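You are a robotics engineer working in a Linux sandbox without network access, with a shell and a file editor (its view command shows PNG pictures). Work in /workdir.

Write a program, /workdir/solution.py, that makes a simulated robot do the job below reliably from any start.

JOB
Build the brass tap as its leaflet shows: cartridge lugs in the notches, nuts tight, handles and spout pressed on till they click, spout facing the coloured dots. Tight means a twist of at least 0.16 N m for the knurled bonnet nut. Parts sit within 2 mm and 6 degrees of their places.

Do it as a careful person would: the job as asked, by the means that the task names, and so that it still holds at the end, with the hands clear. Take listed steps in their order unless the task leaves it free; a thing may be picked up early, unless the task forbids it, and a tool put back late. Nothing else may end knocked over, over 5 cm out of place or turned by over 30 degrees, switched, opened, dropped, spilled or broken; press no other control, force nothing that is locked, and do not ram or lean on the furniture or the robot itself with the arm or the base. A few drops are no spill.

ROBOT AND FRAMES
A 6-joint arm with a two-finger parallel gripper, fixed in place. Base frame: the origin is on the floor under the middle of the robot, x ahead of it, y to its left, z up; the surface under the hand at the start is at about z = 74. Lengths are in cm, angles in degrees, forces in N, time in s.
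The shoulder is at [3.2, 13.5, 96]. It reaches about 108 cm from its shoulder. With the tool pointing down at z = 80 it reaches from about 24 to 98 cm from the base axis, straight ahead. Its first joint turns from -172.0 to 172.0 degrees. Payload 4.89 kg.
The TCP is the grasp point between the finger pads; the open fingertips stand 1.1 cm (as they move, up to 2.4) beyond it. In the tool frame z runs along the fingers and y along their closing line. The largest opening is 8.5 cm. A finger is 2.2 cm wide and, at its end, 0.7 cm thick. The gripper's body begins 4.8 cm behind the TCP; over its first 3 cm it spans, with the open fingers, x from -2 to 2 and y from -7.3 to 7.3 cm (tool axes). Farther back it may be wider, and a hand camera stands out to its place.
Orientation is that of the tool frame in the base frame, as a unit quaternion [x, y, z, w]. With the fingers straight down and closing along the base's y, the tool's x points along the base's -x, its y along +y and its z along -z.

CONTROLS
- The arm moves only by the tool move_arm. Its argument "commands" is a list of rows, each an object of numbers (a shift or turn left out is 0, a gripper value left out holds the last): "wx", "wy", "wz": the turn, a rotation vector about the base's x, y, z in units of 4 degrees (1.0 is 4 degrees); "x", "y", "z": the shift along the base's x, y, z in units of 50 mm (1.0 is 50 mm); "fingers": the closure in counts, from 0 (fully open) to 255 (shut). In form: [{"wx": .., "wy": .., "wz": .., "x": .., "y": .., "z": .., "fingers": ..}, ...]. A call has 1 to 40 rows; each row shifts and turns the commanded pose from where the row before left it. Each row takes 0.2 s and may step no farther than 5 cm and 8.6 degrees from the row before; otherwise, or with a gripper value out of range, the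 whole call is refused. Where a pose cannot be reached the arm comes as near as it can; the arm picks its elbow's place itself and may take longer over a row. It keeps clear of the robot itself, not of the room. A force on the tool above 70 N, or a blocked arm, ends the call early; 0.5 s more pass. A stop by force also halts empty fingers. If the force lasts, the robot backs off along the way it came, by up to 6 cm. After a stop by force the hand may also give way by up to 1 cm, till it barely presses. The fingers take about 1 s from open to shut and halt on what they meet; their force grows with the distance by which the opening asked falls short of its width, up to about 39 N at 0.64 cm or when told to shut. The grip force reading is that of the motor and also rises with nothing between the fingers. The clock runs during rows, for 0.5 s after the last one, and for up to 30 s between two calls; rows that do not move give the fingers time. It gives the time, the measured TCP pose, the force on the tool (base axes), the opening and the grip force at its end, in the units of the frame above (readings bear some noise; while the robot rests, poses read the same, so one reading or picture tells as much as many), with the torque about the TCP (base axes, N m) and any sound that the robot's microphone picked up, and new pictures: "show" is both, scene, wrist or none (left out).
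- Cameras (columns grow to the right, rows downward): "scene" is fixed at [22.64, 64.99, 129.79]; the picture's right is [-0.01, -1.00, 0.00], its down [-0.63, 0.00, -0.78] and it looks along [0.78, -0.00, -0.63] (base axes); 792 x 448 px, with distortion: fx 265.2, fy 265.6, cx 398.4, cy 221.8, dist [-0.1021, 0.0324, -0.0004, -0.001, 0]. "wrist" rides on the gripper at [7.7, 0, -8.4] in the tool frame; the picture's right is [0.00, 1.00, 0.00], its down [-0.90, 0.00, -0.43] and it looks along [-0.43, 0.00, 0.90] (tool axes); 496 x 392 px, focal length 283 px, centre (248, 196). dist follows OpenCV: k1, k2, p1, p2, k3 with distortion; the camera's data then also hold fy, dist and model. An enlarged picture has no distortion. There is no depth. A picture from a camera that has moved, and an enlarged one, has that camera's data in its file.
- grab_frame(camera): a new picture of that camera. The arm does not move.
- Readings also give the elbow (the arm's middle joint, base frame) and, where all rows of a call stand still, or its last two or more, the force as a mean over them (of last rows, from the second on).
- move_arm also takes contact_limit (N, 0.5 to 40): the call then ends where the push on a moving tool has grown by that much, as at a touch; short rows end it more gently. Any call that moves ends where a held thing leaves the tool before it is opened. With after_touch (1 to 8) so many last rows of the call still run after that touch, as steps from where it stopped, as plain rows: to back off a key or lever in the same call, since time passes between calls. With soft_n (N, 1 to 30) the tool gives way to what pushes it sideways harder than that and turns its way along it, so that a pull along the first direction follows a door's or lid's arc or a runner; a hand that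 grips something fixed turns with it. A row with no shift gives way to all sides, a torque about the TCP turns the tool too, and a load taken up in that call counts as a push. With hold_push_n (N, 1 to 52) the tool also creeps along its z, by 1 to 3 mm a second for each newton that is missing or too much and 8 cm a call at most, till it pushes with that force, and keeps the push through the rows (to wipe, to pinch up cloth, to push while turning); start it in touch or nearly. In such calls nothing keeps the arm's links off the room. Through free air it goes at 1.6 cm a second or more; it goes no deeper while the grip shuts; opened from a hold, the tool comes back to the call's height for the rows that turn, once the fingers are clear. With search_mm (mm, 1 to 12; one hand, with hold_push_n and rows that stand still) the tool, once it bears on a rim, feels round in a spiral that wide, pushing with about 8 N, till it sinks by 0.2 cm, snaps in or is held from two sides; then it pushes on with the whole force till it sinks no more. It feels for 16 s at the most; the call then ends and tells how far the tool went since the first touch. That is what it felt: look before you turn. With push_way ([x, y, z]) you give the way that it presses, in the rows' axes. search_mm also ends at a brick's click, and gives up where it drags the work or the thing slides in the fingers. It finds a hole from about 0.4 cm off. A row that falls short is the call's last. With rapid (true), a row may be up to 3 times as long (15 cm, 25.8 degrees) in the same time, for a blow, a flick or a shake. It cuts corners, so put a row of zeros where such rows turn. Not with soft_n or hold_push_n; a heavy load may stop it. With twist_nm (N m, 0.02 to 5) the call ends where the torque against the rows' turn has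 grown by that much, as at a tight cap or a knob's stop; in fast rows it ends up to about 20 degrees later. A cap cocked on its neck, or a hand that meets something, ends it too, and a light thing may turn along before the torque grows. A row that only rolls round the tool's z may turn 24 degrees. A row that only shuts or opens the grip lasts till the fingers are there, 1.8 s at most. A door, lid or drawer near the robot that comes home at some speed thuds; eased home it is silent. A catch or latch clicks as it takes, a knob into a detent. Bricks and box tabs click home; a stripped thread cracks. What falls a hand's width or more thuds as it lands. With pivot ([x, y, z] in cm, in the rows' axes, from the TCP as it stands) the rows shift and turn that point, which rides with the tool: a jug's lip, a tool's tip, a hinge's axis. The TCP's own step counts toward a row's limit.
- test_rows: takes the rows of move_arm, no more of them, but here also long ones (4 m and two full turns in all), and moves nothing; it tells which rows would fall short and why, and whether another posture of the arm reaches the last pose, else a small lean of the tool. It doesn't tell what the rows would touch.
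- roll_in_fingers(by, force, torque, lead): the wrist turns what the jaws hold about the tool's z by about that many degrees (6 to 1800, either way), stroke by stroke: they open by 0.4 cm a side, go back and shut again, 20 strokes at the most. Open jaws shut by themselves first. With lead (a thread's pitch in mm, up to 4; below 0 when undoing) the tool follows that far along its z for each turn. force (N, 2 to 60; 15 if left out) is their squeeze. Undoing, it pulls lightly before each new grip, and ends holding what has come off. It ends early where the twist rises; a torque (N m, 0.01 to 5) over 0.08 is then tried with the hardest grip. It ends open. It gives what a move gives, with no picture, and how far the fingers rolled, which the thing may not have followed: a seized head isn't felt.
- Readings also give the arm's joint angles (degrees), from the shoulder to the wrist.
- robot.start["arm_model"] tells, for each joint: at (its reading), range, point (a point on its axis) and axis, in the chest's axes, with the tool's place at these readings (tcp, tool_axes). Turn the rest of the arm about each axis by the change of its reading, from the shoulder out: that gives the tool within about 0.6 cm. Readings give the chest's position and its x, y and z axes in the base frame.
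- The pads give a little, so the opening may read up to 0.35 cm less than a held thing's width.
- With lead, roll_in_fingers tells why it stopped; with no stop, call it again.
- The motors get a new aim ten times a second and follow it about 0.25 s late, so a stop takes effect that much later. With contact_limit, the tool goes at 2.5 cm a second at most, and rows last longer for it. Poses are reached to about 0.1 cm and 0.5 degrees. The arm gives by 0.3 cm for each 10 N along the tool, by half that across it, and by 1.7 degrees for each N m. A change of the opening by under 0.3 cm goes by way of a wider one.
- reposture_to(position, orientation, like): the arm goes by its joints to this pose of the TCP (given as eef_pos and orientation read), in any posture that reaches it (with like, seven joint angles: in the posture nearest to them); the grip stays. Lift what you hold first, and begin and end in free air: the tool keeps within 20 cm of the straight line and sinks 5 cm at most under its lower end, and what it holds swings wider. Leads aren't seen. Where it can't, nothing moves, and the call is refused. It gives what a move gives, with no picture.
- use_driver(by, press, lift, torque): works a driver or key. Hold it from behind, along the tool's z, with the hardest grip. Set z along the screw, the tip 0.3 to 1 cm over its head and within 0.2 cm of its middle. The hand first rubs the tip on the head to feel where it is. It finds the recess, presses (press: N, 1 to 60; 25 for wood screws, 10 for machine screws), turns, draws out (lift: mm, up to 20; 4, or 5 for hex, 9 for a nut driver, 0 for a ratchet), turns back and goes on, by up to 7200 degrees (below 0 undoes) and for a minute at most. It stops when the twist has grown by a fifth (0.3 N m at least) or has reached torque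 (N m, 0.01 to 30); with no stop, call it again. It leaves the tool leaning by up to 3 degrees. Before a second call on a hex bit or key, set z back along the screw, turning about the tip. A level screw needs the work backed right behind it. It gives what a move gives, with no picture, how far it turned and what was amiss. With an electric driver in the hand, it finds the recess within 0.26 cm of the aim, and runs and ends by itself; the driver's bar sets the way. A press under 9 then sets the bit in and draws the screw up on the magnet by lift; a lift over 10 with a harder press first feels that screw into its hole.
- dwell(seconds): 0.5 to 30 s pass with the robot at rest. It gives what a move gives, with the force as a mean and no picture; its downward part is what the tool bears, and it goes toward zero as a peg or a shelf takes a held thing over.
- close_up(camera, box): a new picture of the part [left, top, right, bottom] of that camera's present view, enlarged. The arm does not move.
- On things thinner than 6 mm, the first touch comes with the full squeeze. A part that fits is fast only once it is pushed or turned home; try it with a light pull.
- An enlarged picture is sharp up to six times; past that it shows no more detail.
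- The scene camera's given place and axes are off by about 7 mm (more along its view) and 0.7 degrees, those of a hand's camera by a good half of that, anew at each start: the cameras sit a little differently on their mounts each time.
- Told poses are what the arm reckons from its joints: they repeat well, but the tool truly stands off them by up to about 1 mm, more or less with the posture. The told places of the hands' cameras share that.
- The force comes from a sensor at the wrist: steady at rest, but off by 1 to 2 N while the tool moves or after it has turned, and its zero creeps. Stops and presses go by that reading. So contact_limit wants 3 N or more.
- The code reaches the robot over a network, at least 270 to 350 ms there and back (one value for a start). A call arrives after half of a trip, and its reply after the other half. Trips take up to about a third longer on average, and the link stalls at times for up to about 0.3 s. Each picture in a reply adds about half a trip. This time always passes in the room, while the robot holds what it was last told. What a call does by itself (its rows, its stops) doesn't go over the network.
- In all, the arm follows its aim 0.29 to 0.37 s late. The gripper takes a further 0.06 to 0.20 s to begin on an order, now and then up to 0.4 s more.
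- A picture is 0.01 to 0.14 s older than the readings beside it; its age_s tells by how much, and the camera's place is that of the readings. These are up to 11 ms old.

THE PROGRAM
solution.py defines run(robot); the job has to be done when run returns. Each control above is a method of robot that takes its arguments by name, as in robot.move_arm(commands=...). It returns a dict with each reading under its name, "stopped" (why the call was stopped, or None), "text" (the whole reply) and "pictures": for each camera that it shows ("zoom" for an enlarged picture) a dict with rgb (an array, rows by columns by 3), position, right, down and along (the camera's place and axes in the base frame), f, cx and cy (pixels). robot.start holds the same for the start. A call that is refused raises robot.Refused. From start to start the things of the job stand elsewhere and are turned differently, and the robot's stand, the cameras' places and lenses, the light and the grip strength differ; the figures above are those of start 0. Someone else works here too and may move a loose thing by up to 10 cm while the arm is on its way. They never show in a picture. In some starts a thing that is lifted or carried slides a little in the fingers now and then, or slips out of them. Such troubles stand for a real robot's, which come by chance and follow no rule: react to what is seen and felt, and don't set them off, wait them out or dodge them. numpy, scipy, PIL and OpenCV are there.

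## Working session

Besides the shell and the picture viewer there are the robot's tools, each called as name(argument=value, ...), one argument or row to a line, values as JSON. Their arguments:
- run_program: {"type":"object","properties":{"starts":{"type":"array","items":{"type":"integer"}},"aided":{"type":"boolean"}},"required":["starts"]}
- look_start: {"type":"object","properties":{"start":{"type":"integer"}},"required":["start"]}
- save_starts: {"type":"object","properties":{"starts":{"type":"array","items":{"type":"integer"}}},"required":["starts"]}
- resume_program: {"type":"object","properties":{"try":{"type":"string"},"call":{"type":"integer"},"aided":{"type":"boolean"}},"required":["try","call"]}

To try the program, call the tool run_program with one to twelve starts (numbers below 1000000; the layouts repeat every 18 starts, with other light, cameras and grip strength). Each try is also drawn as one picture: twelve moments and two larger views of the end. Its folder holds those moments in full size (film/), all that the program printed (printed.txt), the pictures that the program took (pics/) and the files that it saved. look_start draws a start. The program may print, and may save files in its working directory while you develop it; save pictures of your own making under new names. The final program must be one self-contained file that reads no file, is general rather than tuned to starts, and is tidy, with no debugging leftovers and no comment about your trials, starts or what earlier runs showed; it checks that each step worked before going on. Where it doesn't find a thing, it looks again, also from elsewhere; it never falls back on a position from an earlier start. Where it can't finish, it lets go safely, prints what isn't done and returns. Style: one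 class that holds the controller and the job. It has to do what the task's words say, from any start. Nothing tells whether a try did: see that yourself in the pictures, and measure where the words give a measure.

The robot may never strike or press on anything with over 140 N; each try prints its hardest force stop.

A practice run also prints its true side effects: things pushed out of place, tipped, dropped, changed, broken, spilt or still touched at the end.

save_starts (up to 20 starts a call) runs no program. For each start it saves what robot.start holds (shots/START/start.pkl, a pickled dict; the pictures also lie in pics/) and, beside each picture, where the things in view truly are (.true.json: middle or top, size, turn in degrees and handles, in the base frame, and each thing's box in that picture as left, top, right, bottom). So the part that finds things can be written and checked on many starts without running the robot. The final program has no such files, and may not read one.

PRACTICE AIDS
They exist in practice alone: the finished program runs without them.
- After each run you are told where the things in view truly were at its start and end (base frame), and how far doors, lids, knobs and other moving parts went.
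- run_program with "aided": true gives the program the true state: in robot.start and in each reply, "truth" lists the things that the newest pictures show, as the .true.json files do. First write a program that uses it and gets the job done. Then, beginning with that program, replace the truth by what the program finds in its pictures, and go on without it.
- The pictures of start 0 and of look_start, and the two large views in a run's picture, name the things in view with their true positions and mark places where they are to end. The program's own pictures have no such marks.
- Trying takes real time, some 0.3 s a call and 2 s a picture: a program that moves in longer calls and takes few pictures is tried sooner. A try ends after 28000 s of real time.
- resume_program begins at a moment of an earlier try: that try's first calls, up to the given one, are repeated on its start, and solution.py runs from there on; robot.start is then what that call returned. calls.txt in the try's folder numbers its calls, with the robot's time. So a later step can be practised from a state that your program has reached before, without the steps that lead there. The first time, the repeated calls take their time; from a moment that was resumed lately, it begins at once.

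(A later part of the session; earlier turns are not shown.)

```bash
cd /workdir && cat src/10_head.py src/20_shapes.py src/30_arm.py
```

```text
"""Builds the brass bar tap: cartridges, bonnet nuts, handles, collar and spout.

Lengths are in cm and angles in degrees. Poses are 4 x 4 matrices in the robot's base frame.
The tap frame has its origin on the table under the middle post, x pointing away from the
coloured dots and y towards the red one; the bench frame is where the tap frame first was.
A part's frame has its origin in the middle of its foot.
"""
import re
from itertools import product
from types import SimpleNamespace as Record

import cv2
import numpy as np
from scipy.optimize import least_squares
from scipy.spatial.transform import Rotation

X, Y, Z = np.eye(3)


def unit(v):
    return v / (np.linalg.norm(v, axis=-1, keepdims=True) + 1e-12)


def angle(a, b):
    return np.degrees(np.arccos(np.clip(np.sum(unit(a) * unit(b), -1), -1, 1)))


def ramp(values, low, high):
    return np.clip((values - low) / (high - low), 0, 1)


def pose(position=(0, 0, 0), axes=np.eye(3)):
    result = np.eye(4)
    result[:3, :3], result[:3, 3] = axes, position
    return result


def turn(vector):
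    return pose(axes=cv2.Rodrigues(np.radians(np.asarray(vector, float)))[0])


def turn_of(matrix):
    return Rotation.from_matrix(matrix[:3, :3]).as_rotvec(degrees=True)


def turn_about(point, vector):
    return pose(point) @ turn(vector) @ pose(-np.asarray(point))


def swing(a, b):
    """The shortest turn that takes direction a to direction b."""
    axis = np.cross(a, b)
    if np.linalg.norm(axis) < 1e-9:
        axis = np.cross(a, (0.6, 0.8, 0.01))
    return unit(axis) * angle(a, b)


def inverse(frame):
    return pose(-frame[:3, 3] @ frame[:3, :3], frame[:3, :3].T)


def apply(frame, points):
    return np.asarray(points, float) @ frame[:3, :3].T + frame[:3, 3]


def ring(angles):
    angles = np.radians(angles)
    return np.stack([np.cos(angles), np.sin(angles), np.zeros_like(angles)], -1)


def grid(*ranges):
    return np.array(list(product(*ranges)), float)


def box(low, high):
    """A solid is (pose of its middle, half sizes, whether it is round about its z)."""
    low, high = np.array(low, float), np.array(high, float)
    return pose((low + high) / 2), (high - low) / 2, False


def rod(start, end, radius):
    start, end = np.array(start, float), np.array(end, float)
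    half = np.array([radius, radius, np.linalg.norm(end - start) / 2])
    return pose((start + end) / 2) @ turn(swing(Z, end - start)), half, True


def placed(frame, solids):
    return [(frame @ middle, half, is_round) for middle, half, is_round in solids]


def distance_to(solids, points):
    """The signed distance from each point to the nearest solid."""
    nearest = np.full(points.shape[:-1], 99.0)
    for middle, half, is_round in solids:
        local = np.abs((points - middle[:3, 3]) @ middle[:3, :3])
        if is_round:
            local[..., 0], local[..., 1] = np.hypot(local[..., 0], local[..., 1]), -99
        local -= half
        outside = np.sqrt((np.maximum(local, 0) ** 2).sum(-1))
        nearest = np.minimum(nearest, outside + np.minimum(local.max(-1), 0))
    return nearest


# The robot.
MOUNT = pose((7.69, 0, -8.42)) @ turn(-25.5 * Y) @ turn(90 * Z)
FULL_OPENING = 8.52
PAD_HALF, PAD_LENGTH = 1.1, 3.75
SHOULDER = np.array([6.0, 0.0, 96.0])
UPPER_ARM, FOREARM, SIDE_STEP, WRIST_LINK, HAND_LENGTH = 42.5, 39.2, 13.4, 10.0, 24.2

# The tap body in the tap frame, and what is fixed around it in the bench frame.
TABLE_LEVEL = 74.0
BOARD_TOP, BLOCK_TOP, PLATE_TOP, SOCKET_TOP, POST_TOP = 1.17, 5.6, 7.1, 9.75, 10.3
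SIDE = {"red": 7.5, "blue": -7.5}
DOTS = {colour: np.array([-4.15, y, 5.66]) for colour, y in SIDE.items()}
DOT_RADIUS = 0.89
TABLE = box((-35.5, -62, -4), (46, 62, 0))
BOARD = box((-9, -37, -1), (21, 37, BOARD_TOP))
BLOCK = box((-5.5, -12.5, 0), (5.5, 12.5, BLOCK_TOP))
BRASS_BODY = [box((-2.5, -7.5, 5), (2.5, 7.5, PLATE_TOP)), rod((0, 0, 7), (0, 0, POST_TOP), 1.48)] + [
    rod((0, y, 5), (0, y, top), radius) for y in SIDE.values() for top, radius in ((PLATE_TOP, 2.5), (SOCKET_TOP, 1.4))]
RESTS = [box((6, 19, 0), (10, 32, 2.2)), box((-5.2, -30.7, 0), (8.1, -29.5, 2.8)),
         box((4.75, -22.7, 0), (8.1, -21.5, 2.8))]
WALLS = [box((46, -90, -50), (60, 150, 150)), box((-90, -75, -50), (60, -62, 150)), box((24, -62, 62), (46, 62, 70))]
LEAFLET_WIDTH, LEAFLET_LENGTH, LEAFLET_LEAN, LEAFLET_DEPTH = 42.0, 29.7, 27.0, 19.3
CLUTTER_TOP = 7.4
CLUTTER = box((-35.5, -62, 0), (46, 62, CLUTTER_TOP))
ROOM_ON_POSTS = [rod((0, y, PLATE_TOP), (0, y, 14.5), 2.0) for y in (0, *SIDE.values())]
ROOM_FOR_SPOUT = [box((-60, -70, 0), (60, 70, 20)), rod((0, 0, 0), (0, 0, 30), 12)]
STATIONS = [(2, -26), (2, 0), (2, 28), (15, 30), (15, 3), (15, -24)]
RESTING_SPOTS = [(-12, 22, 36), (-12, -22, 36), (0, 22, 40)]
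OUTER_STATIONS = [(-14, -24), (-14, 0), (-14, 24), (-6, 47), (16, 47), (28, 34), (28, -34), (6, -46)]

# The parts. An outline lists (radius, height, stuff of the surface up to the next corner).
BRASS, PAINT, DARK = range(3)
OUTLINES = {
    "cartridge": [(0, 0, PAINT), (0.97, 0.08, PAINT), (1.01, 0.67, DARK), (1.01, 0.84, PAINT), (1, 2.7, PAINT),
                  (0.74, 2.7, BRASS), (0.75, 4, BRASS), (0.65, 4.12, BRASS), (0.4, 4.1, BRASS), (0.4, 5.49, BRASS),
                  (0.3, 5.6, BRASS), (0, 5.6, BRASS)],
    "nut": [(1.4, 0.05, BRASS), (1.8, 0.03, BRASS), (1.83, 1.2, BRASS), (1.8, 1.41, BRASS), (1.66, 1.6, BRASS),
            (0.81, 1.55, DARK), (0.8, 1.25, BRASS), (1.35, 1.25, BRASS), (1.4, 0.05, BRASS)],
    "handle": [(0, 1.5, DARK), (0.8, 1.5, DARK), (0.88, 0, BRASS), (1.79, 0.02, BRASS), (1.86, 0.16, BRASS),
               (1.88, 2, BRASS), (1.83, 2.35, PAINT), (1.84, 2.8, PAINT), (1.76, 2.95, PAINT), (0, 3.1, PAINT)],
    "collar": [(1.55, 0.05, BRASS), (2.28, 0, BRASS), (2.3, 0.7, BRASS), (1.85, 2.1, BRASS), (1.56, 2.1, BRASS),
               (1.55, 0.05, BRASS)],
    "spout": [(0, 0, DARK), (0.78, 0, BRASS), (0.9, 0.15, BRASS), (0.9, 0.7, DARK), (0.9, 0.9, BRASS),
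              (0.9, 1.5, DARK), (0.9, 1.7, BRASS), (0.9, 2.85, BRASS), (1.72, 2.85, BRASS), (1.72, 3.75, BRASS),
              (0.95, 4.3, BRASS), (0.95, 15.55, None), (0, 15.55, None)],
}
OUTLET = [(0, 0, DARK), (1.07, 0, BRASS), (1.07, 1.7, BRASS), (0.95, 1.7, BRASS), (0.95, 4.15, None), (0, 4.15, None)]
BEND_RADIUS, BEND_HEIGHT, TUBE_RADIUS = 5.0, 15.55, 0.95
LUGS = [box((0.9, -0.2, 2.32), (1.3, 0.2, 2.7)), box((-1.3, -0.2, 2.32), (-0.9, 0.2, 2.7))]
# The cylinders that fill a part: from which height to which, and their radius.
BULK = {"cartridge": [(0, 2.7, 1.01), (2.7, 4.12, 0.75), (4.1, 5.6, 0.4)], "nut": [(0, 1.6, 1.83)],
        "handle": [(0, 3.1, 1.88)], "collar": [(0, 1.2, 2.3), (1.2, 2.1, 2.1)],
        "spout": [(0, BEND_HEIGHT, TUBE_RADIUS), (2.85, 4.2, 1.72)]}
# Where a part is held: its width there, and from which height to which.
GRIPS = {"cartridge": (1.5, 2.82, 4.08), "nut": (3.66, 0.25, 1.4), "handle": (3.76, 0.7, 2.3),
         "collar": (4.6, 0.18, 0.9), "spout": (1.9, 9.2, 11.6)}
GRIPS_FROM_FOOT = {"cartridge": (2.02, 0.15, 2.1), "nut": (3.66, 0.1, 1.35), "handle": (3.76, 0.2, 2.5),
                   "collar": (4.6, 0.0, 1.85)}
# What a grip costs that needs a second one: by the tool's lean from the part's axis, and across the part's two ends.
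LEANING_GRIP_COSTS, END_TO_END_COST = {15: 79, 30: 88, 45: 97, 55: 123, 90: 165}, 190
# The heights of a part's foot in the tap frame: where it meets the tap, where it comes to rest, and at the end.
LEVELS = {"cartridge": (SOCKET_TOP, 7.4, 7.1), "nut": (12.7, 9.1, 8.6), "handle": (12.7, 10.42, 10.42),
          "collar": (POST_TOP, 7.1, 7.1), "spout": (POST_TOP, 7.5, 7.5)}
STEPS = [("cartridge", "red"), ("cartridge", "blue"), ("nut", "red"), ("nut", "blue"), ("handle", "red"),
         ("handle", "blue"), ("collar", "middle"), ("spout", "middle")]
PAINTED, CLICKING = ("cartridge", "handle"), ("handle", "spout")
TRIES_PER_STEP = 10
NUT_TORQUE, NUT_PITCH_MM = 0.25, 1.5
CELL = 0.02
PART_TURNS = [turn(heading * Z) @ turn(lean * Y) for lean in range(0, 181, 15)
              for heading in np.linspace(0, 360, max(1, round(20 * np.sin(np.radians(lean)))), endpoint=False)]
SPOUT_TURNS = [turn(heading * Z) @ turn(tip * X + roll * Y) @ turn(side * X) for heading in range(0, 360, 10)
               for side in (-90, 90) for tip, roll in ((0, 0), (-22, 0), (22, 0), (0, -28), (0, 28))]
SPOUT_TURNS += [turn(heading * Z) for heading in range(0, 360, 10)]


def lathe(outline, frame=np.eye(4), spacing=0.3):
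    """Samples a turned piece as rows of creases, barrels and skin.

    A crease is (point, course, length), a barrel (middle, axis, length, radius, flare)
    and a bit of skin (point, normal, area, stuff).
    """
    creases, barrels, skin = [], [], []
    for before, (r0, h0, stuff), (r1, h1, _) in zip(outline[:1] + outline, outline, outline[1:]):
        if stuff is None:
            continue
        length = np.hypot(r1 - r0, h1 - h0)
        coming, going = np.array([r0 - before[0], h0 - before[1]]), np.array([r1 - r0, h1 - h0])
        faint = before[2] == stuff and min(np.linalg.norm(coming), length) > 0.6 and angle(coming, going) < 25
        count = 0 if faint else int(2 * np.pi * r0 / spacing)
        for out in ring(np.arange(count) * 360 / max(count, 1)):
            creases.append([*(out * r0 + h0 * Z), *np.cross(Z, out), 2 * np.pi * r0 / count])
        steps = int(np.ceil(length / spacing))
        for t in (np.arange(steps) + 0.5) / steps:
            r, h = r0 + (r1 - r0) * t, h0 + (h1 - h0) * t
            if h1 - h0 > 0.19:
                barrels.append([0, 0, h, *Z, length / steps, r, (r1 - r0) / (h1 - h0)])
            count = max(int(2 * np.pi * r / spacing / 1.3), 4)
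            for out in ring(np.arange(count) * 360 / count):
                normal = (out * (h1 - h0) - Z * (r1 - r0)) / length
                skin.append([*(out * r + h * Z), *normal, 2 * np.pi * r / count * length / steps, stuff])
    rows = [np.array(creases).reshape(-1, 7), np.array(barrels), np.array(skin)]
    for row in rows:
        row[:, :3], row[:, 3:6] = apply(frame, row[:, :3]), row[:, 3:6] @ frame[:3, :3].T
    return rows


def make_shape(kind):
    """A part's model: what the camera can see of it, and the solids that fill it."""
    outline = OUTLINES[kind]
    pieces = [lathe(outline, spacing=0.45 if kind == "spout" else 0.3)]
    solids = [rod(low * Z, high * Z, radius) for low, high, radius in BULK[kind]]
    if kind == "spout":
        outlet = pose((-2 * BEND_RADIUS, 0, BEND_HEIGHT - OUTLET[-1][1]))
        pieces.append(lathe(OUTLET, outlet, 0.45))
        solids += placed(outlet, [rod(0 * Z, OUTLET[-1][1] * Z, OUTLET[1][0])])
        for bend in np.arange(5, 180, 10.0):
            frame = turn_about((-BEND_RADIUS, 0, BEND_HEIGHT), -bend * Y) @ pose(BEND_HEIGHT * Z)
            pieces.append(lathe([(TUBE_RADIUS, -0.44, BRASS), (TUBE_RADIUS, 0.44, BRASS)], frame, 0.45))
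            pieces[-1][0] = np.empty((0, 7))
            if bend % 30 == 15:
                solids += placed(frame, [rod(-1.55 * Z, 1.55 * Z, TUBE_RADIUS + 0.1)])
    creases, barrels, skin = (np.vstack(rows) for rows in zip(*pieces))
    lugs = lug_faces = np.empty((0, 7))
    if kind == "cartridge":
        solids += LUGS
        flanks = [[x, y, h, *X, 0.1] for x, y, h in product((1.08, 1.16, 1.24), (-0.2, 0.2), (2.32, 2.7))]
        tips = [[1.3, y, h, *Y, 0.1] for y, h in product((-0.1, 0, 0.1), (2.32, 2.7))]
        corners = [[1.3, y, h, *Z, 0.1] for y, h in product((-0.2, 0.2), (2.43, 2.54, 2.65))]
        lugs = np.array(flanks + tips + corners)
        lug_faces = np.array([[1.2, y, 2.7, *Z, 0] for y in (-0.1, 0.1)] + [[1.3, y, 2.54, *X, 0] for y in (-0.1, 0.1)])
        lugs, lug_faces = (np.vstack([rows, rows * (-1, 1, 1, 1, 1, 1, 1)]) for rows in (lugs, lug_faces))
    section = np.zeros((int(17 / CELL), int(2.5 / CELL)), np.uint8)
    cv2.fillPoly(section, [np.round(np.array([corner[:2] for corner in outline]) / CELL).astype(np.int32)], 1)
    hull = np.vstack([creases[:, :3], lugs[:, :3], skin[:, :3]])
    middle = np.array([-BEND_RADIUS, 0, BEND_HEIGHT + 1]) if kind == "spout" else hull[:, 2].max() / 2 * Z
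    return Record(creases=creases, lugs=lugs, lug_faces=lug_faces, barrels=barrels, skin=skin, solids=solids,
                  fins=LUGS if len(lugs) else [],
                  section=cv2.erode(section, np.ones((4, 4), np.uint8)), hull=hull, sparse_skin=hull[::7],
                  height=hull[:, 2].max(), middle=middle, radius=np.linalg.norm(hull - middle, axis=1).max())


class TapBuilder:
    """Finds the parts with the wrist camera and assembles them in the leaflet's order."""

    def __init__(self, robot):
        self.robot = robot
        self.reading_bias = np.zeros(3)
        self.camera_fix = np.eye(4)
        self.tap = None
        self.bench = None
        self.leaflet = None
        self.surveyed = False
        self.shapes = {kind: make_shape(kind) for kind in OUTLINES}
        self.loose = []
        self.fitted = []
        self.unseen = {}
        self.held = None
        self.clicked = False
        self.knocks = 0
        self.doubt = 0
        self.dice = np.random.default_rng(0)
        self.last_spot = (0, 0)
        self.take_reading(robot.start)
        self.first_view = self.take_view(robot.start["pictures"]["wrist"], trust=1.0)

    # ------------------------------------------------------------------ the arm

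    def take_reading(self, reply):
        self.reply = reply
        self.tool = pose(reply["eef_pos"] + self.reading_bias, Rotation.from_quat(reply["orientation"]).as_matrix())
        self.width = reply["width"]
        self.force = np.array(reply["ft_force"], float)
        for sound in re.findall("snap|click|pop", str(reply.get("heard"))):
            self.clicked = sound != "pop"
        if self.held and "left the tool" in (reply["stopped"] or ""):
            self.lose_hold()

    def lose_hold(self):
        part, self.held = self.held, None
        part.pose = self.tool @ part.in_hand
        self.lose_track(part)
        self.set_fingers(part.width + 1)
        raise RuntimeError(f"the {part.kind} left the fingers")

    def lose_track(self, part):
        """Keeps the arm out of the room that a part may stick up into until it has been found again."""
        self.forget(part)
        if part.kind == "spout":
            self.unseen["spout"] = ROOM_FOR_SPOUT
        elif self.gap_to_posts(part.pose[:3, 3]) < 4:
            self.unseen[part.kind] = ROOM_ON_POSTS

    def gap_to_posts(self, points):
        return distance_to(placed(self.tap, ROOM_ON_POSTS), points).min()

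    def send(self, rows, **options):
        """Runs rows of (shift, turn); returns whether they all ran."""
        commands = [dict(zip(("x", "y", "z", "wx", "wy", "wz"), map(float, np.r_[shift / 5, spin / 4])))
                    for shift, spin in rows]
        for first in range(0, len(commands), 40):
            self.take_reading(self.robot.move_arm(commands=commands[first:first + 40], **options))
            if self.reply["stopped"]:
                return False
        return True

    def follow(self, poses, **options):
        before = [self.tool] + list(poses[:-1])
        return self.send([(b[:3, 3] - a[:3, 3], turn_of(b @ inverse(a))) for a, b in zip(before, poses)], **options)

    def move(self, goal, step=3.5, **options):
        return self.follow(self.line(self.tool, goal, step), **options)

    def approach(self, goal, step):
        """Goes to the goal gently; returns False if something is in the way."""
        return any(self.move(goal, step, contact_limit=6) or np.linalg.norm((goal - self.tool)[:3, 3]) < 0.25
                   for _ in range(2))

    def set_fingers(self, width):
        counts = int(np.clip(round((FULL_OPENING - width) * 30), 0, 255))
        self.take_reading(self.robot.move_arm(commands=[{"fingers": counts}]))

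    @staticmethod
    def arm_plane(position, pointing):
        """The wrist's middle, the arm's outward and sideways directions, and the fifth joint's axis."""
        wrist = position - HAND_LENGTH * pointing
        offset = wrist[..., :2] - SHOULDER[:2]
        reach = np.maximum(np.linalg.norm(offset, axis=-1), SIDE_STEP)
        heading = np.degrees(np.arctan2(offset[..., 1], offset[..., 0]) - np.arcsin(SIDE_STEP / reach))
        outward, sideways = ring(heading), ring(heading + 90)
        return wrist, outward, sideways, unit(np.cross(pointing, sideways))

    def roll_of(self, tools):
        """The last joint's angle at these tool poses."""
        fifth = self.arm_plane(tools[..., :3, 3], tools[..., :3, 2])[3]
        return np.degrees(np.arctan2(np.sum(fifth * tools[..., :3, 1], -1), -np.sum(fifth * tools[..., :3, 0], -1)))

    def tool_at(self, position, pointing, roll):
        back = -self.arm_plane(position, pointing)[3]
        return pose(position, np.stack([back, np.cross(pointing, back), pointing], 1)) @ turn(roll * Z)

    def arm_joints(self, tools):
        """The wrist, the link before it, the forearm's end and the elbow, and whether the arm gets there."""
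        wrist, outward, sideways, fifth = self.arm_plane(tools[..., :3, 3], tools[..., :3, 2])
        link = wrist - WRIST_LINK * fifth
        end = link - SIDE_STEP * sideways
        span = np.linalg.norm(end - SHOULDER, axis=-1, keepdims=True)
        along = unit(end - SHOULDER)
        foot = (span ** 2 + UPPER_ARM ** 2 - FOREARM ** 2) / (2 * span)
        elbow = SHOULDER + foot * along + np.sqrt(np.maximum(UPPER_ARM ** 2 - foot ** 2, 0)) * np.cross(along, sideways)
        reachable = ((span[..., 0] < UPPER_ARM + FOREARM - 0.9) & (np.sum((end - SHOULDER) * outward, -1) > 12)
                     & (span[..., 0] > 20) & (np.abs(self.roll_of(tools)) < 166) & (tools[..., 2, 2] < -0.45))
        return wrist, link, end, elbow, reachable

    def line(self, start, goal, step):
        """Poses along a straight way, with the last joint turning through its own range."""
        rolls = self.roll_of(np.array([start, goal]))
        lean = swing(start[:3, 2], goal[:3, 2])
        length = np.linalg.norm(goal[:3, 3] - start[:3, 3])
        count = int(np.ceil(max(length / step, np.linalg.norm(turn_of(goal @ inverse(start))) / 7.5, 1)))
        while True:
            poses = [self.tool_at(start[:3, 3] * (1 - t) + goal[:3, 3] * t, apply(turn(lean * t), start[:3, 2]),
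                                  rolls[0] * (1 - t) + rolls[1] * t) for t in np.arange(1, count + 1) / count]
            widest = max(np.linalg.norm(turn_of(b @ inverse(a))) for a, b in zip([start] + poses, poses))
            if widest < 8.3:
                return poses
            count = int(count * widest / 8) + 1

    # ------------------------------------------------------------------ keeping clear

    @staticmethod
    def fingertip(width):
        """How far the fingertips stand beyond the grasp point at this opening."""
        return np.sqrt(5.715 ** 2 - (width / 2 - 0.65) ** 2) - 3.285

    def hand_balls(self, width):
        """Balls (x, y, z, radius) in the tool frame that fill the fingers, the gripper and the camera."""
        tip, half = self.fingertip(width), width / 2
        finger = [grid(np.linspace(-PAD_HALF, PAD_HALF, 4), (half, half + 0.75), (tip, tip - 0.8, tip - 1.8), (0,))]
        for out, back, radius in ((0.95, 1.4, 0.6), (1.15, 2.5, 0.75), (1.45, 3.6, 0.9), (2.0, 4.8, 1.1)):
            finger.append(grid((radius - 1.3, 1.3 - radius), (half + out,), (tip - back,), (radius,)))
        finger.append([(0, 2.4 + half * 0.7, -4.6, 1.6), (0, 4.2 + half / 4, -6.6, 2.1), (0, 4.9, -9.2, 2.1)])
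        finger = np.vstack(finger)
        body = [(0, -2, -6.8, 2.1), (0, 2, -6.8, 2.1), (0, 0, -10.5, 4), (0, 0, -14, 4), (0, 0, -18, 4.3),
                (-4.4, 0, -8.6, 2.3), (-4.4, 0, -11.5, 2.3), (8.3, 0, -9.6, 2.3), (5.5, 0, -11.3, 1.2)]
        return np.vstack([finger, finger * (1, -1, 1, 1), body])

    def obstacles(self, without=None):
        if self.tap is None:
            return [box((-200, -200, 0), (200, 200, TABLE_LEVEL + 15))]
        parts = [part for part in self.loose + self.fitted if part is not without]
        return (placed(self.bench, [TABLE, BOARD] + RESTS + WALLS) + self.leaflet_solids()
                + placed(self.tap, [BLOCK] + BRASS_BODY) + self.solids_of(*parts))

    def keep_out(self):
        """The obstacles, and the room in which a loose part may stand unseen."""
        if self.tap is None:
            return self.obstacles()
        return self.obstacles() + placed(self.bench, [CLUTTER]) + placed(self.tap, sum(self.unseen.values(), []))

    def leaflet_solids(self):
        """The leaflet, or all the room that it may take up while it hasn't been seen."""
        frame, half = (self.bench @ pose(22 * X), 40) if self.leaflet is None else (self.leaflet, LEAFLET_WIDTH / 2 + 0.5)
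        prop = [box((0.52 * top, -half, top - 5), (LEAFLET_DEPTH, half, top)) for top in range(5, 26, 5)]
        return placed(frame, prop + placed(turn(LEAFLET_LEAN * Y), [box((-0.3, -half, 0), (0.3, half, LEAFLET_LENGTH))]))

    def solids_of(self, *parts):
        return [solid for part in parts for solid in placed(part.pose, self.shapes[part.kind].solids)]

    def middle_of(self, part):
        return apply(part.pose, self.shapes[part.kind].middle)

    def clearance(self, tools, solids, width=None, with_load=True):
        """The least gap between the robot and the solids at each tool pose; -9 where it can't be reached."""
        tools = np.asarray(tools).reshape(-1, 4, 4)
        balls = self.hand_balls(self.width if width is None else width)
        if self.held and with_load:
            skin = self.shapes[self.held.kind].sparse_skin
            balls = np.vstack([balls, np.c_[apply(self.held.in_hand, skin), np.zeros(len(skin))]])
        wrist, link, end, elbow, reachable = self.arm_joints(tools)
        arm = [wrist, wrist - 4 * tools[:, :3, 2], (wrist + link) / 2, link, link + (link - wrist) * 0.3,
               (link + end) / 2] + [end + (elbow - end) * t for t in np.arange(0, 0.8, 0.1)]
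        points = np.concatenate([balls[:, :3] @ tools[:, :3, :3].transpose(0, 2, 1) + tools[:, None, :3, 3],
                                 np.stack(arm, 1)], 1)
        radii = np.r_[balls[:, 3], np.full(len(arm), 5.0)]
        return np.where(reachable, (distance_to(solids, points) - radii).min(1), -9.0)

    def route(self, goal):
        """The corners of a clear way to the goal, or None."""
        solids = self.keep_out()
        start = self.tool
        gaps = np.minimum(self.clearance([start, goal], solids), 1.8) - 0.25
        ways = [[goal]]
        for back, inward, rise in product((0, 7), (0, 6, 14), (0, 3, 6, 10, 15, 21, 28)):
            way = [start @ pose(-back * Z)]
            for end in (way[0], goal):
                position = end[:3, 3] - inward * unit((end[:3, 3] - SHOULDER) * (1, 1, 0))
                position[2] = max(way[0][2, 3], goal[2, 3]) + rise
                way.append(pose(position, end[:3, :3]))
            ways.append(way + [goal])
        for way in ways:
            for a, b in zip([start] + way, way):
                poses = np.array(self.line(a, b, 1.2))
                need = np.minimum(1.5, np.minimum(*[gap + 0.12 * np.linalg.norm(poses[:, :3, 3] - end[:3, 3], axis=1)
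                                                    for gap, end in zip(gaps, (start, goal))]))
                if np.any(self.clearance(poses, solids) < need):
                    break
            else:
                return [b for a, b in zip([start] + way, way) if not np.allclose(a, b, atol=1e-3)]
        return None

    def travel(self, goal):
        """Goes to the goal round all known things; returns whether it got there."""
        way = self.route(goal)
        if way is not None and not all(self.move(corner) for corner in way):
            self.knocks += 1
            raise RuntimeError("the arm met something on its way")
        return way is not None

    def withdraw(self, least=3.0):
        """Backs the hand and its load out of the layer of loose parts by the clearest straight way."""
        balls, solids, back = self.hand_balls(self.width), self.obstacles(), -self.tool[:3, 2]
        lowest = np.min(apply(self.tool, balls[:, :3])[:, 2] - balls[:, 3])
        ways = [Z, Z + back, back, back - 0.5 * unit((self.tool[:3, 3] - SHOULDER) * (1, 1, 0))]
        if self.held:
            skin = apply(self.tool @ self.held.in_hand, self.shapes[self.held.kind].hull)
            lowest = min(lowest, skin[:, 2].min())
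            if self.gap_to_posts(skin) < 0:
                ways = [Z]
        rise = max(least, self.tap[2, 3] + CLUTTER_TOP + 1 - lowest)
        choices = []
        for (rank, way), extra in product(enumerate(ways), (0, 3, 6, 9)):
            shift = (rise + extra) * way / way[2]
            poses = [pose(t * shift) @ self.tool for t in np.linspace(0.9 / (rise + extra), 1, 14)]
            room = self.clearance(poses[-1], solids, self.width if self.held else FULL_OPENING)[0]
            choices.append((min(self.clearance(poses, solids).min(), 0.4) + 0.15 * min(room, 2) - 0.1 * rank
                            - 0.01 * extra, shift))
        shift = max(choices, key=lambda choice: choice[0])[1]
        goal = pose(shift) @ self.tool
        if not (self.move(pose(shift * 2.5 / shift[2]) @ self.tool, step=0.9) and self.move(goal, step=2.5)):
            self.knocks += 1
            raise RuntimeError("the arm met something as it backed off")
```

```bash
cd /workdir && cat src/40_camera.py src/50_fit.py
```

```text
    # ------------------------------------------------------------------ the camera

    def take_view(self, picture, trust=0.3):
        """Wraps a wrist picture; its pose is steadier than the arm's own reading and corrects that."""
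        axes = np.stack([picture["right"], picture["down"], picture["along"]], 1)
        told = pose(picture["position"], Rotation.from_matrix(axes).as_matrix())
        self.tool = told @ inverse(MOUNT)
        self.reading_bias += trust * (self.tool[:3, 3] - self.reply["eef_pos"] - self.reading_bias)
        return Record(rgb=picture["rgb"], told=told, camera=told @ self.camera_fix, f=picture["f"], tool=self.tool,
                      centre=np.array([picture["cx"], picture["cy"]]) - 0.5, width=self.width, cache={})

    def snap(self):
        return self.take_view(self.robot.grab_frame(camera="wrist")["pictures"]["wrist"])

    def lens_at(self, tool):
        """What the whole wrist picture would be at this tool pose, without its pixels."""
        return Record(camera=tool @ MOUNT @ self.camera_fix, f=self.first_view.f, centre=self.first_view.centre,
                      tool=tool, width=self.width)

    def zoom(self, point, radius):
        """An enlarged picture of the ball round a point."""
        lens = self.lens_at(self.tool)
        size = np.array(self.first_view.rgb.shape[1::-1])
        middle, depth = self.project(lens, point)
        stretch = np.hypot(1, np.linalg.norm(middle - lens.centre) / lens.f)
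        half = size / 2 * np.clip(lens.f * radius * stretch / max(depth, 1) / (size[1] / 2), 0.17, 1)
        middle = np.clip(middle, half, size - half)
        corners = [int(round(v)) for v in np.r_[middle - half, middle + half]]
        return self.take_view(self.robot.close_up(camera="wrist", box=corners)["pictures"]["zoom"])

    @staticmethod
    def project(view, points):
        local = (points - view.camera[:3, 3]) @ view.camera[:3, :3]
        return local[..., :2] / np.maximum(local[..., 2:], 1e-3) * view.f + view.centre, local[..., 2]

    @staticmethod
    def rays(view, pixels):
        flat = (np.asarray(pixels, float) - view.centre) / view.f
        return unit(np.concatenate([flat, np.ones_like(flat[..., :1])], -1)) @ view.camera[:3, :3].T

    def on_level(self, view, pixels, level):
        rays = self.rays(view, pixels)
        return view.camera[:3, 3] + rays * (level - view.camera[2, 3]) / np.minimum(rays[..., 2:], -1e-3)

    @staticmethod
    def sample(image, pixels):
        """The image's values at these pixels; zero outside it."""
        flat = pixels.reshape(-1, pixels.shape[-2], 2).astype(np.float32)
        values = cv2.remap(image, flat[..., 0], flat[..., 1], cv2.INTER_LINEAR)
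        return values.reshape(pixels.shape[:-1] + image.shape[2:])

    def materials(self, view):
        """How much each pixel looks like brass, red, blue or wood, from colour ratios that shadows leave alone."""
        if "materials" not in view.cache:
            rgb = cv2.GaussianBlur(view.rgb.astype(np.float32), (0, 0), 0.8)
            logs = np.log(rgb + 3)
            redness, warmth = logs[..., 0] - logs[..., 1], logs[..., 1] - logs[..., 2]
            lit = ramp(rgb.max(-1), 12, 26)
            brass = ramp(warmth - redness, 0.29, 0.45) * lit
            red = ramp(redness - warmth, 0.2, 0.4) * ramp(redness, 0.4, 0.6) * lit
            sheen = ramp(warmth - 2 * redness, 0.04, 0.14) * ramp(warmth, 0.13, 0.22) * ramp(rgb[..., 1], 110, 150)
            view.cache["materials"] = {
                "brass": brass, "red": red, "blue": ramp(-redness - warmth, 0.15, 0.45) * lit,
                "glare": np.maximum(ramp(rgb[..., :2].min(-1), 225, 245), sheen),
                "wood": ramp(redness + warmth, 0.45, 0.6) * (1 - brass) * (1 - red)}
        return view.cache["materials"]

    def pose_to_see(self, target, ranges, avoid=(), slant=25, rows=(90, 140, 190)):
        """Clear tool poses that show the target from a new direction, best first."""
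        outward = unit((target - SHOULDER) * (1, 1, 0))
        tools = []
        for lean, roll, row in product((0, 15, 30, 45), range(-150, 151, 30), rows):
            tool = self.tool_at(target + 10 * Z, apply(turn(lean * np.cross(outward, Z)), -Z), roll)
            lens = self.lens_at(tool)
            ray = self.rays(lens, (lens.centre[0], row))
            tools += [pose(target - reach * ray - lens.camera[:3, 3]) @ tool for reach in ranges]
        tools = np.array(tools)
        sight = target - (tools @ MOUNT)[:, :3, 3]
        cost = (np.abs(np.linalg.norm(sight, axis=1) - ranges[0]) + np.abs(angle(sight, -Z) - slant) / 5
                + angle(tools[:, :3, 2], -Z) / 8 + np.abs(self.roll_of(tools) - self.roll_of(self.tool)) / 40
                + np.abs(self.roll_of(tools)) / 60 + self.dice.uniform(0, 3 * min(self.doubt, 4), len(tools)))
        for view in avoid:
            cost += np.maximum(0, 36 - angle(sight, target - view.camera[:3, 3])) * 0.8
        solids = self.keep_out()
        screens = [solid for solid in self.obstacles() if distance_to([solid], target) > 1.5]
        way = target - unit(sight)[:, None] * np.arange(2, 14, 1.0)[:, None]
        cost += 6 * np.maximum(0, 2.2 - distance_to(screens, way).min(1))
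        order = [i for i in np.argsort(cost) if self.arm_joints(tools[i])[4]]
        return (tools[i] for i in order if self.clearance(tools[i], solids)[0] > 2)

    def go_and_see(self, target, ranges, **options):
        """Takes the camera to where it sees the target; returns whether it got there."""
        return any(self.travel(tool) for tool, _ in zip(self.pose_to_see(target, ranges, **options), range(6)))

    # ------------------------------------------------------------------ the tap body

    def dot_outline(self, view, colour):
        """Pixels round the edge of a coloured dot near where it is expected, or None."""
        material = self.materials(view)[colour]
        spot = apply(self.tap, DOTS[colour])
        outlines = cv2.findContours((material > 0.5).astype(np.uint8), cv2.RETR_EXTERNAL, cv2.CHAIN_APPROX_NONE)[0]
        for outline in sorted(outlines, key=len, reverse=True)[:4]:
            edge = self.on_level(view, outline[:, 0], spot[2])[:, :2].astype(np.float32)
            middle, radius = cv2.minEnclosingCircle(edge)
            if (abs(radius - DOT_RADIUS) < 0.2 and cv2.contourArea(edge) > 0.8 * np.pi * radius ** 2
                    and np.linalg.norm(middle - spot[:2]) < 2):
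                spokes = np.r_[middle, spot[2]] + ring(np.arange(0, 360, 9.0))[:, None] * np.linspace(
                    radius - 0.2, radius + 0.2, 41)[:, None]
                pixels = self.project(view, spokes)[0]
                logs = np.log(cv2.GaussianBlur(self.sample(view.rgb, pixels).astype(np.float32), (7, 1), 1.5) + 3)
                change = np.gradient(logs - logs.mean(-1, keepdims=True), axis=1)
                return pixels[np.arange(len(pixels)), np.linalg.norm(change, axis=-1).argmax(1)]
        return None

    def tap_from_dots(self, view):
        """The tap's pose from a red and a blue dot on wood with the brass plate behind them, or None."""
        materials, spots = self.materials(view), {}
        for colour in SIDE:
            _, _, stats, middles = cv2.connectedComponentsWithStats((materials[colour] > 0.5).astype(np.uint8))
            spots[colour] = [self.on_level(view, middle, TABLE_LEVEL + BLOCK_TOP)
                             for middle, area in zip(middles[1:], stats[1:, 4]) if area > 12]
        probes = [(DOTS[c] + 0.5 * ring(np.arange(0, 360, 45.0)), c) for c in SIDE]
        probes += [(DOTS[c] + 1.5 * ring(np.array([60.0, 90, 120, 240, 270, 300])), "wood") for c in SIDE]
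        probes += [(grid((-4.2,), range(-5, 6), (BLOCK_TOP,)), "wood"),
                   (grid((-1.8, 1.8), range(-8, 9), (PLATE_TOP,)), "brass")]
        best, best_score = None, 0.3
        for red, blue in product(spots["red"], spots["blue"]):
            if abs(np.linalg.norm(red - blue) - 15) < 1.5:
                side = unit(red - blue)
                tap = pose((red + blue) / 2, np.stack([np.cross(side, Z), side, Z], 1)) @ pose(-DOTS["red"] * (1, 0, 1))
                score = min(self.sample(materials[name], self.project(view, apply(tap, points))[0]).mean()
                            for points, name in probes)
                if score > best_score:
                    best, best_score = tap, score
        return best

    def place_tap(self, frame):
        """Takes a new pose for the tap body; the parts on it go along."""
        for part in self.fitted + self.loose:
            if part.side:
                part.pose = frame @ inverse(self.tap) @ part.pose
        self.tap = frame
        if self.bench is None:
            self.bench = frame

    def find_tap(self):
        """Sweeps the camera over the table until it shows the tap body."""
        self.set_fingers(FULL_OPENING)
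        found = self.tap_from_dots(self.snap()) if self.tap is None else None
        heading = 15 if self.tap is None else np.degrees(np.arctan2(self.tap[1, 3], self.tap[0, 3]))
        for radius, aside in product((56, 42), (0, 25, -25, 50, -50)):
            if found is None and self.travel(self.tool_at(radius * ring(float(heading + aside)) + 109 * Z, -Z, 0)):
                found = self.tap_from_dots(self.snap())
        if found is not None:
            self.place_tap(found)
        return found is not None

    def locate_tap(self):
        """Measures the tap's pose; one that can only be seen from afar keeps its pose if it hasn't moved."""
        before = self.tap
        for _ in range(3):
            if not self.find_tap():
                continue
            if self.calibrate():
                return
            if self.surveyed and all(np.linalg.norm(apply(self.tap - before, dot)) < 1.2 for dot in DOTS.values()):
                self.place_tap(before)
                return
        raise LookupError("the tap body is nowhere to be seen")

    def calibrate(self):
        """Finds the camera's true mounting and the tap's exact pose from the dots, seen from all round."""
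        seen, misfit, before = [], 1.0, (self.camera_fix, self.tap)
        stations = ((0, 0, 20), (0, 22, 19), (-75, 10, 22), (-140, 20, 21), (0, -15, 27), (75, 10, 22), (140, 20, 21))
        for yaw, pitch, reach in stations:
            tool = self.tap @ turn(yaw * Z) @ turn((180 + pitch) * Y)
            camera = tool @ MOUNT
            tool = pose(apply(self.tap, (-4.15, 0, 7)) - reach * camera[:3, 2] - camera[:3, 3]) @ tool
            lifts = [pose(rise * Z) @ tool for rise in range(0, 9, 2)]
            clear = [lifted for lifted in lifts if self.clearance(lifted, self.keep_out())[0] > 3.5]
            if clear and self.travel(clear[0]):
                for colour in SIDE:
                    view = self.zoom(apply(self.tap, DOTS[colour]), 2.6)
                    outline = self.dot_outline(view, colour)
                    if outline is not None:
                        seen.append((view, colour, outline))
                if len({colour for _, colour, _ in seen}) == 2:
                    misfit = self.fit_calibration(seen)
        if len(seen) < 7 or misfit > 0.05:
            self.camera_fix = before[0]
            self.place_tap(before[1])
            return False
        return True

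    def fit_calibration(self, seen):
        def unpack(values):
            return pose(values[:3]) @ turn(values[3:6]), pose(values[6:9]) @ turn(values[9] * Z)

        def misfits(values):
            fix, tap = unpack(values)
            errors = []
            for view, colour, outline in seen:
                view.camera = view.told @ fix
                spot = apply(tap, DOTS[colour])
                errors.append(np.linalg.norm(self.on_level(view, outline, spot[2]) - spot, axis=1) - values[10])
            return np.concatenate(errors + [values[:6] * 0.04, [0.02 * (values[8] - TABLE_LEVEL)]])

        start = np.r_[self.camera_fix[:3, 3], turn_of(self.camera_fix), self.tap[:3, 3], turn_of(self.tap)[2], DOT_RADIUS]
        result = least_squares(misfits, start, loss="soft_l1", f_scale=0.03)
        self.camera_fix, tap = unpack(result.x)
        self.place_tap(tap)
        return np.median(np.abs(result.fun))

    # ------------------------------------------------------------------ fitting a part's model to pictures

    def finger_solids(self, view):
        tip, half = self.fingertip(view.width), view.width / 2
        return placed(view.tool, [box((-1.2, low, tip - 6), (1.2, low + 2, tip + 0.03)) for low in (half, -half - 2)])

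    def in_sight(self, shape, frame, view, rows, screens):
        """The rows whose points neither the part nor the screens hide, turned into the base frame."""
        toward = unit(apply(inverse(frame), view.camera[:3, 3]) - rows[:, :3])
        way = rows[:, None, :3] + toward[:, None] * np.geomspace(0.1, 4, 22)[:, None]
        hidden = self.sample(shape.section, np.stack([np.hypot(way[..., 0], way[..., 1]), way[..., 2]], -1) / CELL).any(1)
        if screens is not None:
            hidden |= distance_to(shape.fins, way[:, :12:2]).min(1) < -0.015
            way = apply(frame, rows[:, None, :3] + toward[:, None] * np.geomspace(0.3, 9, 14)[:, None])
            hidden |= distance_to(screens + self.finger_solids(view), way).min(1) < 0
            pixels = self.project(view, apply(frame, rows[:, :3]))[0]
            hidden |= np.any((pixels < 3) | (pixels > np.array(view.rgb.shape[1::-1]) - 4), axis=1)
        rows = rows[~hidden]
        return np.c_[apply(frame, rows[:, :3]), rows[:, 3:6] @ frame[:3, :3].T, rows[:, 6:]]

    def edges_of(self, shape, frame, view, screens=None, lugs=False):
        """Rows of (point, course, length) along the edges that the view would show."""
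        middle, axis, length, radius, flare = np.split(shape.barrels, [3, 6, 7, 8], axis=1)
        eye = apply(inverse(frame), view.camera[:3, 3]) - middle
        height = np.sum(eye * axis, 1, keepdims=True)
        front = eye - height * axis
        cosine = (radius + flare * height) / np.linalg.norm(front, axis=1, keepdims=True)
        rows = [shape.creases] + [shape.lugs] * lugs
        for side in (-1, 1):
            out = cosine * unit(front) + side * np.sqrt(np.maximum(1 - cosine ** 2, 0)) * np.cross(axis, unit(front))
            rows.append(np.c_[middle + radius * out, unit(axis + flare * out), length][np.abs(cosine[:, 0]) < 0.97])
        return self.in_sight(shape, frame, view, np.vstack(rows), screens)

    def across_edges(self, view, edges):
        """The edges' pixels, their normals in the picture, their seen lengths and the pixels to a cm."""
        pixels, depth = self.project(view, edges[:, :3])
        scale = view.f / np.maximum(depth, 1)
        course = (self.project(view, edges[:, :3] + 0.01 * edges[:, 3:6])[0] - pixels) * 100
        return pixels, unit(course[:, ::-1] * (1, -1)), edges[:, 6] * np.linalg.norm(course, axis=1) / scale, scale

    def skin_of(self, shape, frame, view, screens=None):
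        """The pixels, seen areas and stuff of the bits of surface that the view would show."""
        skin = shape.skin.copy()
        skin[:, 6] *= np.sum(skin[:, 3:6] * unit(apply(inverse(frame), view.camera[:3, 3]) - skin[:, :3]), 1)
        skin = self.in_sight(shape, frame, view, skin[skin[:, 6] > 0.004], screens)
        return self.project(view, skin[:, :3])[0], skin[:, 6], skin[:, 7].astype(int)

    def likeness(self, view, colour):
        """For brass, paint and dark surfaces, how much each pixel speaks for (1) or against (-1) them."""
        found = self.materials(view)
        brass = np.maximum(found["brass"], 0.85 * found["glare"])
        paint = found[colour] if colour else 0 * brass
        return np.dstack([np.maximum(2 * brass - 1, -0.5 * found["wood"] - (1 - found["wood"])),
                          np.maximum(2 * paint - 1, found["glare"] - 1), 0 * brass])

    @staticmethod
    def tones(rgb):
        """A picture's brightness and colour on scales where equal steps are equally telling."""
        logs = np.log(cv2.GaussianBlur(rgb.astype(np.float32), (0, 0), 0.7) + 14)
        grey = logs.mean(-1, keepdims=True)
        return 0.5 * grey + 1.5 * (logs - grey)

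    def contrasts(self, view, edges, window):
        """The contrast along each edge at offsets across it, with the offsets in cm."""
        if "tones" not in view.cache:
            view.cache["tones"] = self.tones(view.rgb)
        pixels, normals, _, scale = self.across_edges(view, edges)
        step = max(0.5 / scale.mean(), window / 14)
        offsets = np.arange(-int(window / step) - 3, int(window / step) + 4) * step
        across = pixels[:, None] + (normals * scale[:, None])[:, None] * offsets[:, None]
        along = (normals[:, ::-1] * (1, -1) * scale[:, None])[:, None]
        limit = np.array(view.rgb.shape[1::-1]) - 1
        tones = sum(self.sample(view.cache["tones"], np.clip(across + shift * along, 0, limit))
                    for shift in (-0.06, 0, 0.06)) / 3
        return np.linalg.norm(tones[:, 4:] + tones[:, 3:-1] - tones[:, 1:-3] - tones[:, :-4], axis=-1) / 2, offsets[2:-2]

    def refine(self, kind, frame, views, windows, screens=(), prior=None, lugs=False):
        """Moves the model till its edges lie on those in the pictures.

        The prior is (pose, point of the part, frame, spreads along and about that frame's axes).
        """
        shape = self.shapes[kind]
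        for window in windows:
            pivot = apply(frame, shape.middle)
            rows, targets, weights = [], [], []
            for view in views:
                edges = self.edges_of(shape, frame, view, list(screens), lugs)
                if len(edges) < 5:
                    continue
                pixels, normals, lengths, scale = self.across_edges(view, edges)
                contrast, offsets = self.contrasts(view, edges, window)
                before, here, after = contrast[:, :-2], contrast[:, 1:-1], contrast[:, 2:]
                appeal = np.minimum(here, 0.3) * (here >= np.maximum(before, after)) / (1 + (offsets[1:-1] / window * 2) ** 2)
                best = np.arange(len(edges)), appeal.argmax(1)
                nudge = (after - before)[best] / np.maximum(2 * (2 * here - before - after)[best], 1e-6)
                targets.append(offsets[1:-1][best[1]] + np.clip(nudge, -0.5, 0.5) * (offsets[1] - offsets[0]))
                weights.append(lengths * ramp(here[best], 0.03, 0.2) * (appeal[best] > 0))
                pull = np.c_[normals, -np.sum(normals * (pixels - view.centre), 1) / view.f] @ view.camera[:3, :3].T
                rows.append(np.c_[pull, np.radians(np.cross(edges[:, :3] - pivot, pull))])
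            if not rows:
                break
            rows, targets, weights = np.vstack(rows), np.concatenate(targets), np.concatenate(weights)
            tie, slack = np.diag([1, 1, 1, 0.05, 0.05, 0.05]) * 0.08, np.zeros(6)
            if prior is not None:
                expected, point, basis, spreads = prior
                anchor, axes = apply(frame, point), basis[:3, :3].T
                lever = np.radians(np.cross(np.eye(3), anchor - pivot).T)
                tie = np.block([[axes, axes @ lever], [0 * axes, axes]]) * 0.03 / np.array(spreads)[:, None]
                slack = np.r_[axes @ (apply(expected, point) - anchor), axes @ turn_of(expected @ inverse(frame))]
                slack *= 0.03 / np.array(spreads)
            change = np.zeros(6)
            for _ in range(4):
                trusted = weights / (1 + ((targets - rows @ change) / (0.35 * window)) ** 2)
                change = np.linalg.solve(rows.T @ (rows * trusted[:, None]) + tie.T @ tie,
                                         rows.T @ (targets * trusted) + tie.T @ slack)
            frame = pose(change[:3]) @ turn_about(pivot, change[3:]) @ frame
        return frame

    def judge(self, kind, colour, frame, views, screens=()):
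        """The evidence for the part at this pose, and the shares of its edges and its colours that are there."""
        shape, sums = self.shapes[kind], np.zeros(4)
        for view in views:
            edges = self.edges_of(shape, frame, view, list(screens))
            pixels, areas, stuff = self.skin_of(shape, frame, view, list(screens))
            if min(len(edges), len(pixels)) > 5:
                lengths = self.across_edges(view, edges)[2]
                found = ramp(self.contrasts(view, edges, 0.03)[0].max(1), 0.04, 0.2)
                votes = self.sample(self.likeness(view, colour), pixels)[np.arange(len(stuff)), stuff]
                sums += lengths @ found, lengths.sum(), areas @ votes, areas.sum()
        return sums[0] - 0.45 * sums[1] + 1.5 * sums[2], sums[0] / max(sums[1], 1), sums[2] / max(sums[3], 1)

    def weigh(self, kind, colour, frame, views, screens):
        """As judge, but a pose at which the part would be sunk into something counts for little."""
        solids = placed(self.bench, [TABLE, BOARD]) + placed(self.tap, [BLOCK])
        plugged = angle(frame[:3, 2], Z) < 12 and self.gap_to_posts(frame[:3, 3] + 2.5 * Z) < -1.5
        if not (plugged and kind in ("cartridge", "spout")):
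            solids += placed(self.tap, BRASS_BODY) + self.solids_of(*self.fitted)
        depth = -distance_to(solids, apply(frame, self.shapes[kind].sparse_skin)).min()
        evidence, edges, colours = self.judge(kind, colour, frame, views, screens)
        return evidence - 40 * max(depth - 0.42, 0), edges * (depth < 0.6), colours

    def coarse_poses(self, kind, colour, spot, views, turns, span):
        """For each turn of the part, the place near the spot that suits the pictures best; best first."""
        shape = self.shapes[kind]
        cell = max(0.1, span / 18)
        shifts = grid(*[np.arange(-span, span + cell, 1.5 * cell)] * 3)
        shifts = shifts[np.linalg.norm(shifts, axis=1) < span]
        smalls = []
        for view in views:
            middle, depth = self.project(view, spot)
            zoom, half, reach = depth / view.f / cell, int((span + shape.radius) / cell * 1.5), int(1.3 * span / cell)
            warp = np.c_[zoom * np.eye(2), half - zoom * middle]
            shrunk = [cv2.warpAffine(cv2.GaussianBlur(image, (0, 0), 0.45 / zoom), warp, (2 * half, 2 * half),
                                     borderMode=cv2.BORDER_REPLICATE) for image in (view.rgb, self.likeness(view, colour))]
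            slopes = np.gradient(self.tones(shrunk[0]), axis=(1, 0))
            layers = [ramp(np.linalg.norm(slopes[0] * c + slopes[1] * s, axis=-1), 0.02, 0.08) - 0.45
                      for c, s, _ in ring(np.arange(0, 180, 22.5)).astype(np.float32)]
            layers = np.array(layers + list(1.5 * np.moveaxis(shrunk[1], -1, 0)))
            small = Record(camera=view.camera, f=view.f * zoom, centre=warp @ np.r_[view.centre, 1])
            small.patches = np.lib.stride_tricks.sliding_window_view(layers, (2 * reach + 1,) * 2, axis=(1, 2))
            small.moved, small.reach = self.project(small, spot + shifts)[0] - half + reach, reach
            smalls.append(small)
        ranked = []
        for frame in turns:
            frame = pose(spot) @ frame @ pose(-shape.middle)
            lowest = apply(frame, shape.hull)[:, 2].min() + shifts[:, 2]
            total = -20 * np.maximum(self.tap[2, 3] - 0.2 - lowest, 0)
            for small in smalls:
                pixels, normals, lengths, _ = self.across_edges(small, self.edges_of(shape, frame, small))
                layer = np.round(np.arctan2(normals[:, 1], normals[:, 0]) * 8 / np.pi).astype(int) % 8
                bits, areas, stuff = self.skin_of(shape, frame, small)
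                at = np.clip(np.round(np.vstack([pixels, bits])).astype(int) - small.reach, 0, small.patches.shape[1] - 1)
                scores = np.tensordot(np.r_[lengths, areas].astype(np.float32),
                                      small.patches[np.r_[layer, 8 + stuff], at[:, 1], at[:, 0]], 1)
                total = total + self.sample(scores, small.moved)
            ranked.append((total.max(), pose(shifts[total.argmax()]) @ frame))
        return [frame for _, frame in sorted(ranked, key=lambda entry: -entry[0])]

    def align_lugs(self, colour, frame, views, screens=(), span=90):
        """Turns a cartridge about its axis till its lugs lie on those in the pictures."""
        shape, scores = self.shapes["cartridge"], []
        turns = [frame @ turn(spin * Z) for spin in np.arange(-span, span, 2.5)]
        for turned in turns:
            score = 0
            for view in views:
                edges = self.in_sight(shape, turned, view, shape.lugs, list(screens))
                faces = self.in_sight(shape, turned, view, shape.lug_faces, list(screens))
                if min(len(edges), len(faces)):
                    found = ramp(self.contrasts(view, edges, 0.02)[0].max(1), 0.03, 0.2)
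                    painted = self.sample(self.materials(view)[colour], self.project(view, faces[:, :3])[0])
                    score += self.across_edges(view, edges)[2] @ (found - 0.3) + 0.1 * np.sum(painted - 0.9)
            scores.append(score)
        return turns[int(np.argmax(scores))]

    def align_outlet(self, frame, view):
        """Turns the spout about its riser till its outlet lies on that in the picture."""
        spins = np.arange(-20, 20.1, 0.5)
        scores = [self.judge("spout", None, frame @ turn(spin * Z), [view])[0] - 0.05 * abs(spin) for spin in spins]
        return frame @ turn(spins[np.argmax(scores)] * Z)

    def settle(self, kind, colour, frame, views, screens):
        """Nudges a fitted model for as long as that helps, since it may have caught on a shadow or a wrong edge."""
        nudges = [pose(way * axis) for axis, way in product((X, Y, Z), (-0.45, 0.45))]
        if kind == "spout":
            nudges = [turn_about(end, way * axis) for end, axis, way in product((0 * Z, 20 * Z - 5 * X), (X, Y), (-3, 3))]
        best = (self.weigh(kind, colour, frame, views, screens), frame)
        for _ in range(4):
            verdict, frame = best
            frames = [self.refine(kind, frame @ nudge, views, (0.3, 0.22, 0.15, 0.1, 0.07), screens) for nudge in nudges]
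            best = max([best] + [(self.weigh(kind, colour, nudged, views, screens), nudged) for nudged in frames],
                       key=lambda entry: entry[0][0])
            if best[0][0] < verdict[0] + 2:
                break
        return best

    def recognise(self, kinds, colour, spot, views, span, guesses=()):
        """The kind and pose of the part near the spot, lying any way round, with what judge says of it."""
        screens = self.screens_near(spot)
        found = []
        for kind in kinds:
            big, starts = kind == "spout", []
            for frame in self.coarse_poses(kind, colour, spot, views, SPOUT_TURNS if big else PART_TURNS, span):
                if len(starts) < 7 and all(np.abs(frame - other)[:3, ::2][:, not big:].max() > 0.2 for other in starts):
                    starts.append(frame)
            windows = (1.0, 0.8, 0.6, 0.4) * big + (0.3, 0.25, 0.2, 0.15, 0.1, 0.07)
            frames = [self.refine(kind, frame, views, windows, screens) for frame in starts + list(guesses)]
            frame = max(frames, key=lambda frame: self.weigh(kind, colour, frame, views, screens)[0])
            found.append((*self.settle(kind, colour, frame, views, screens), kind))
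        verdict, frame, kind = max(found, key=lambda entry: entry[0][0])
        if kind == "cartridge":
            frame = self.align_lugs(colour, frame, views, screens)
        return kind, self.refine(kind, frame, views, (0.07, 0.05, 0.05), screens, lugs=True), verdict

    def screens_near(self, spot):
        """The furniture and the fitted parts that may hide a bit of a part at this spot."""
        fixed = placed(self.bench, [BOARD] + RESTS) + placed(self.tap, [BLOCK] + BRASS_BODY) + self.solids_of(*self.fitted)
        return [solid for solid in fixed if distance_to([solid], spot) < 7]
```

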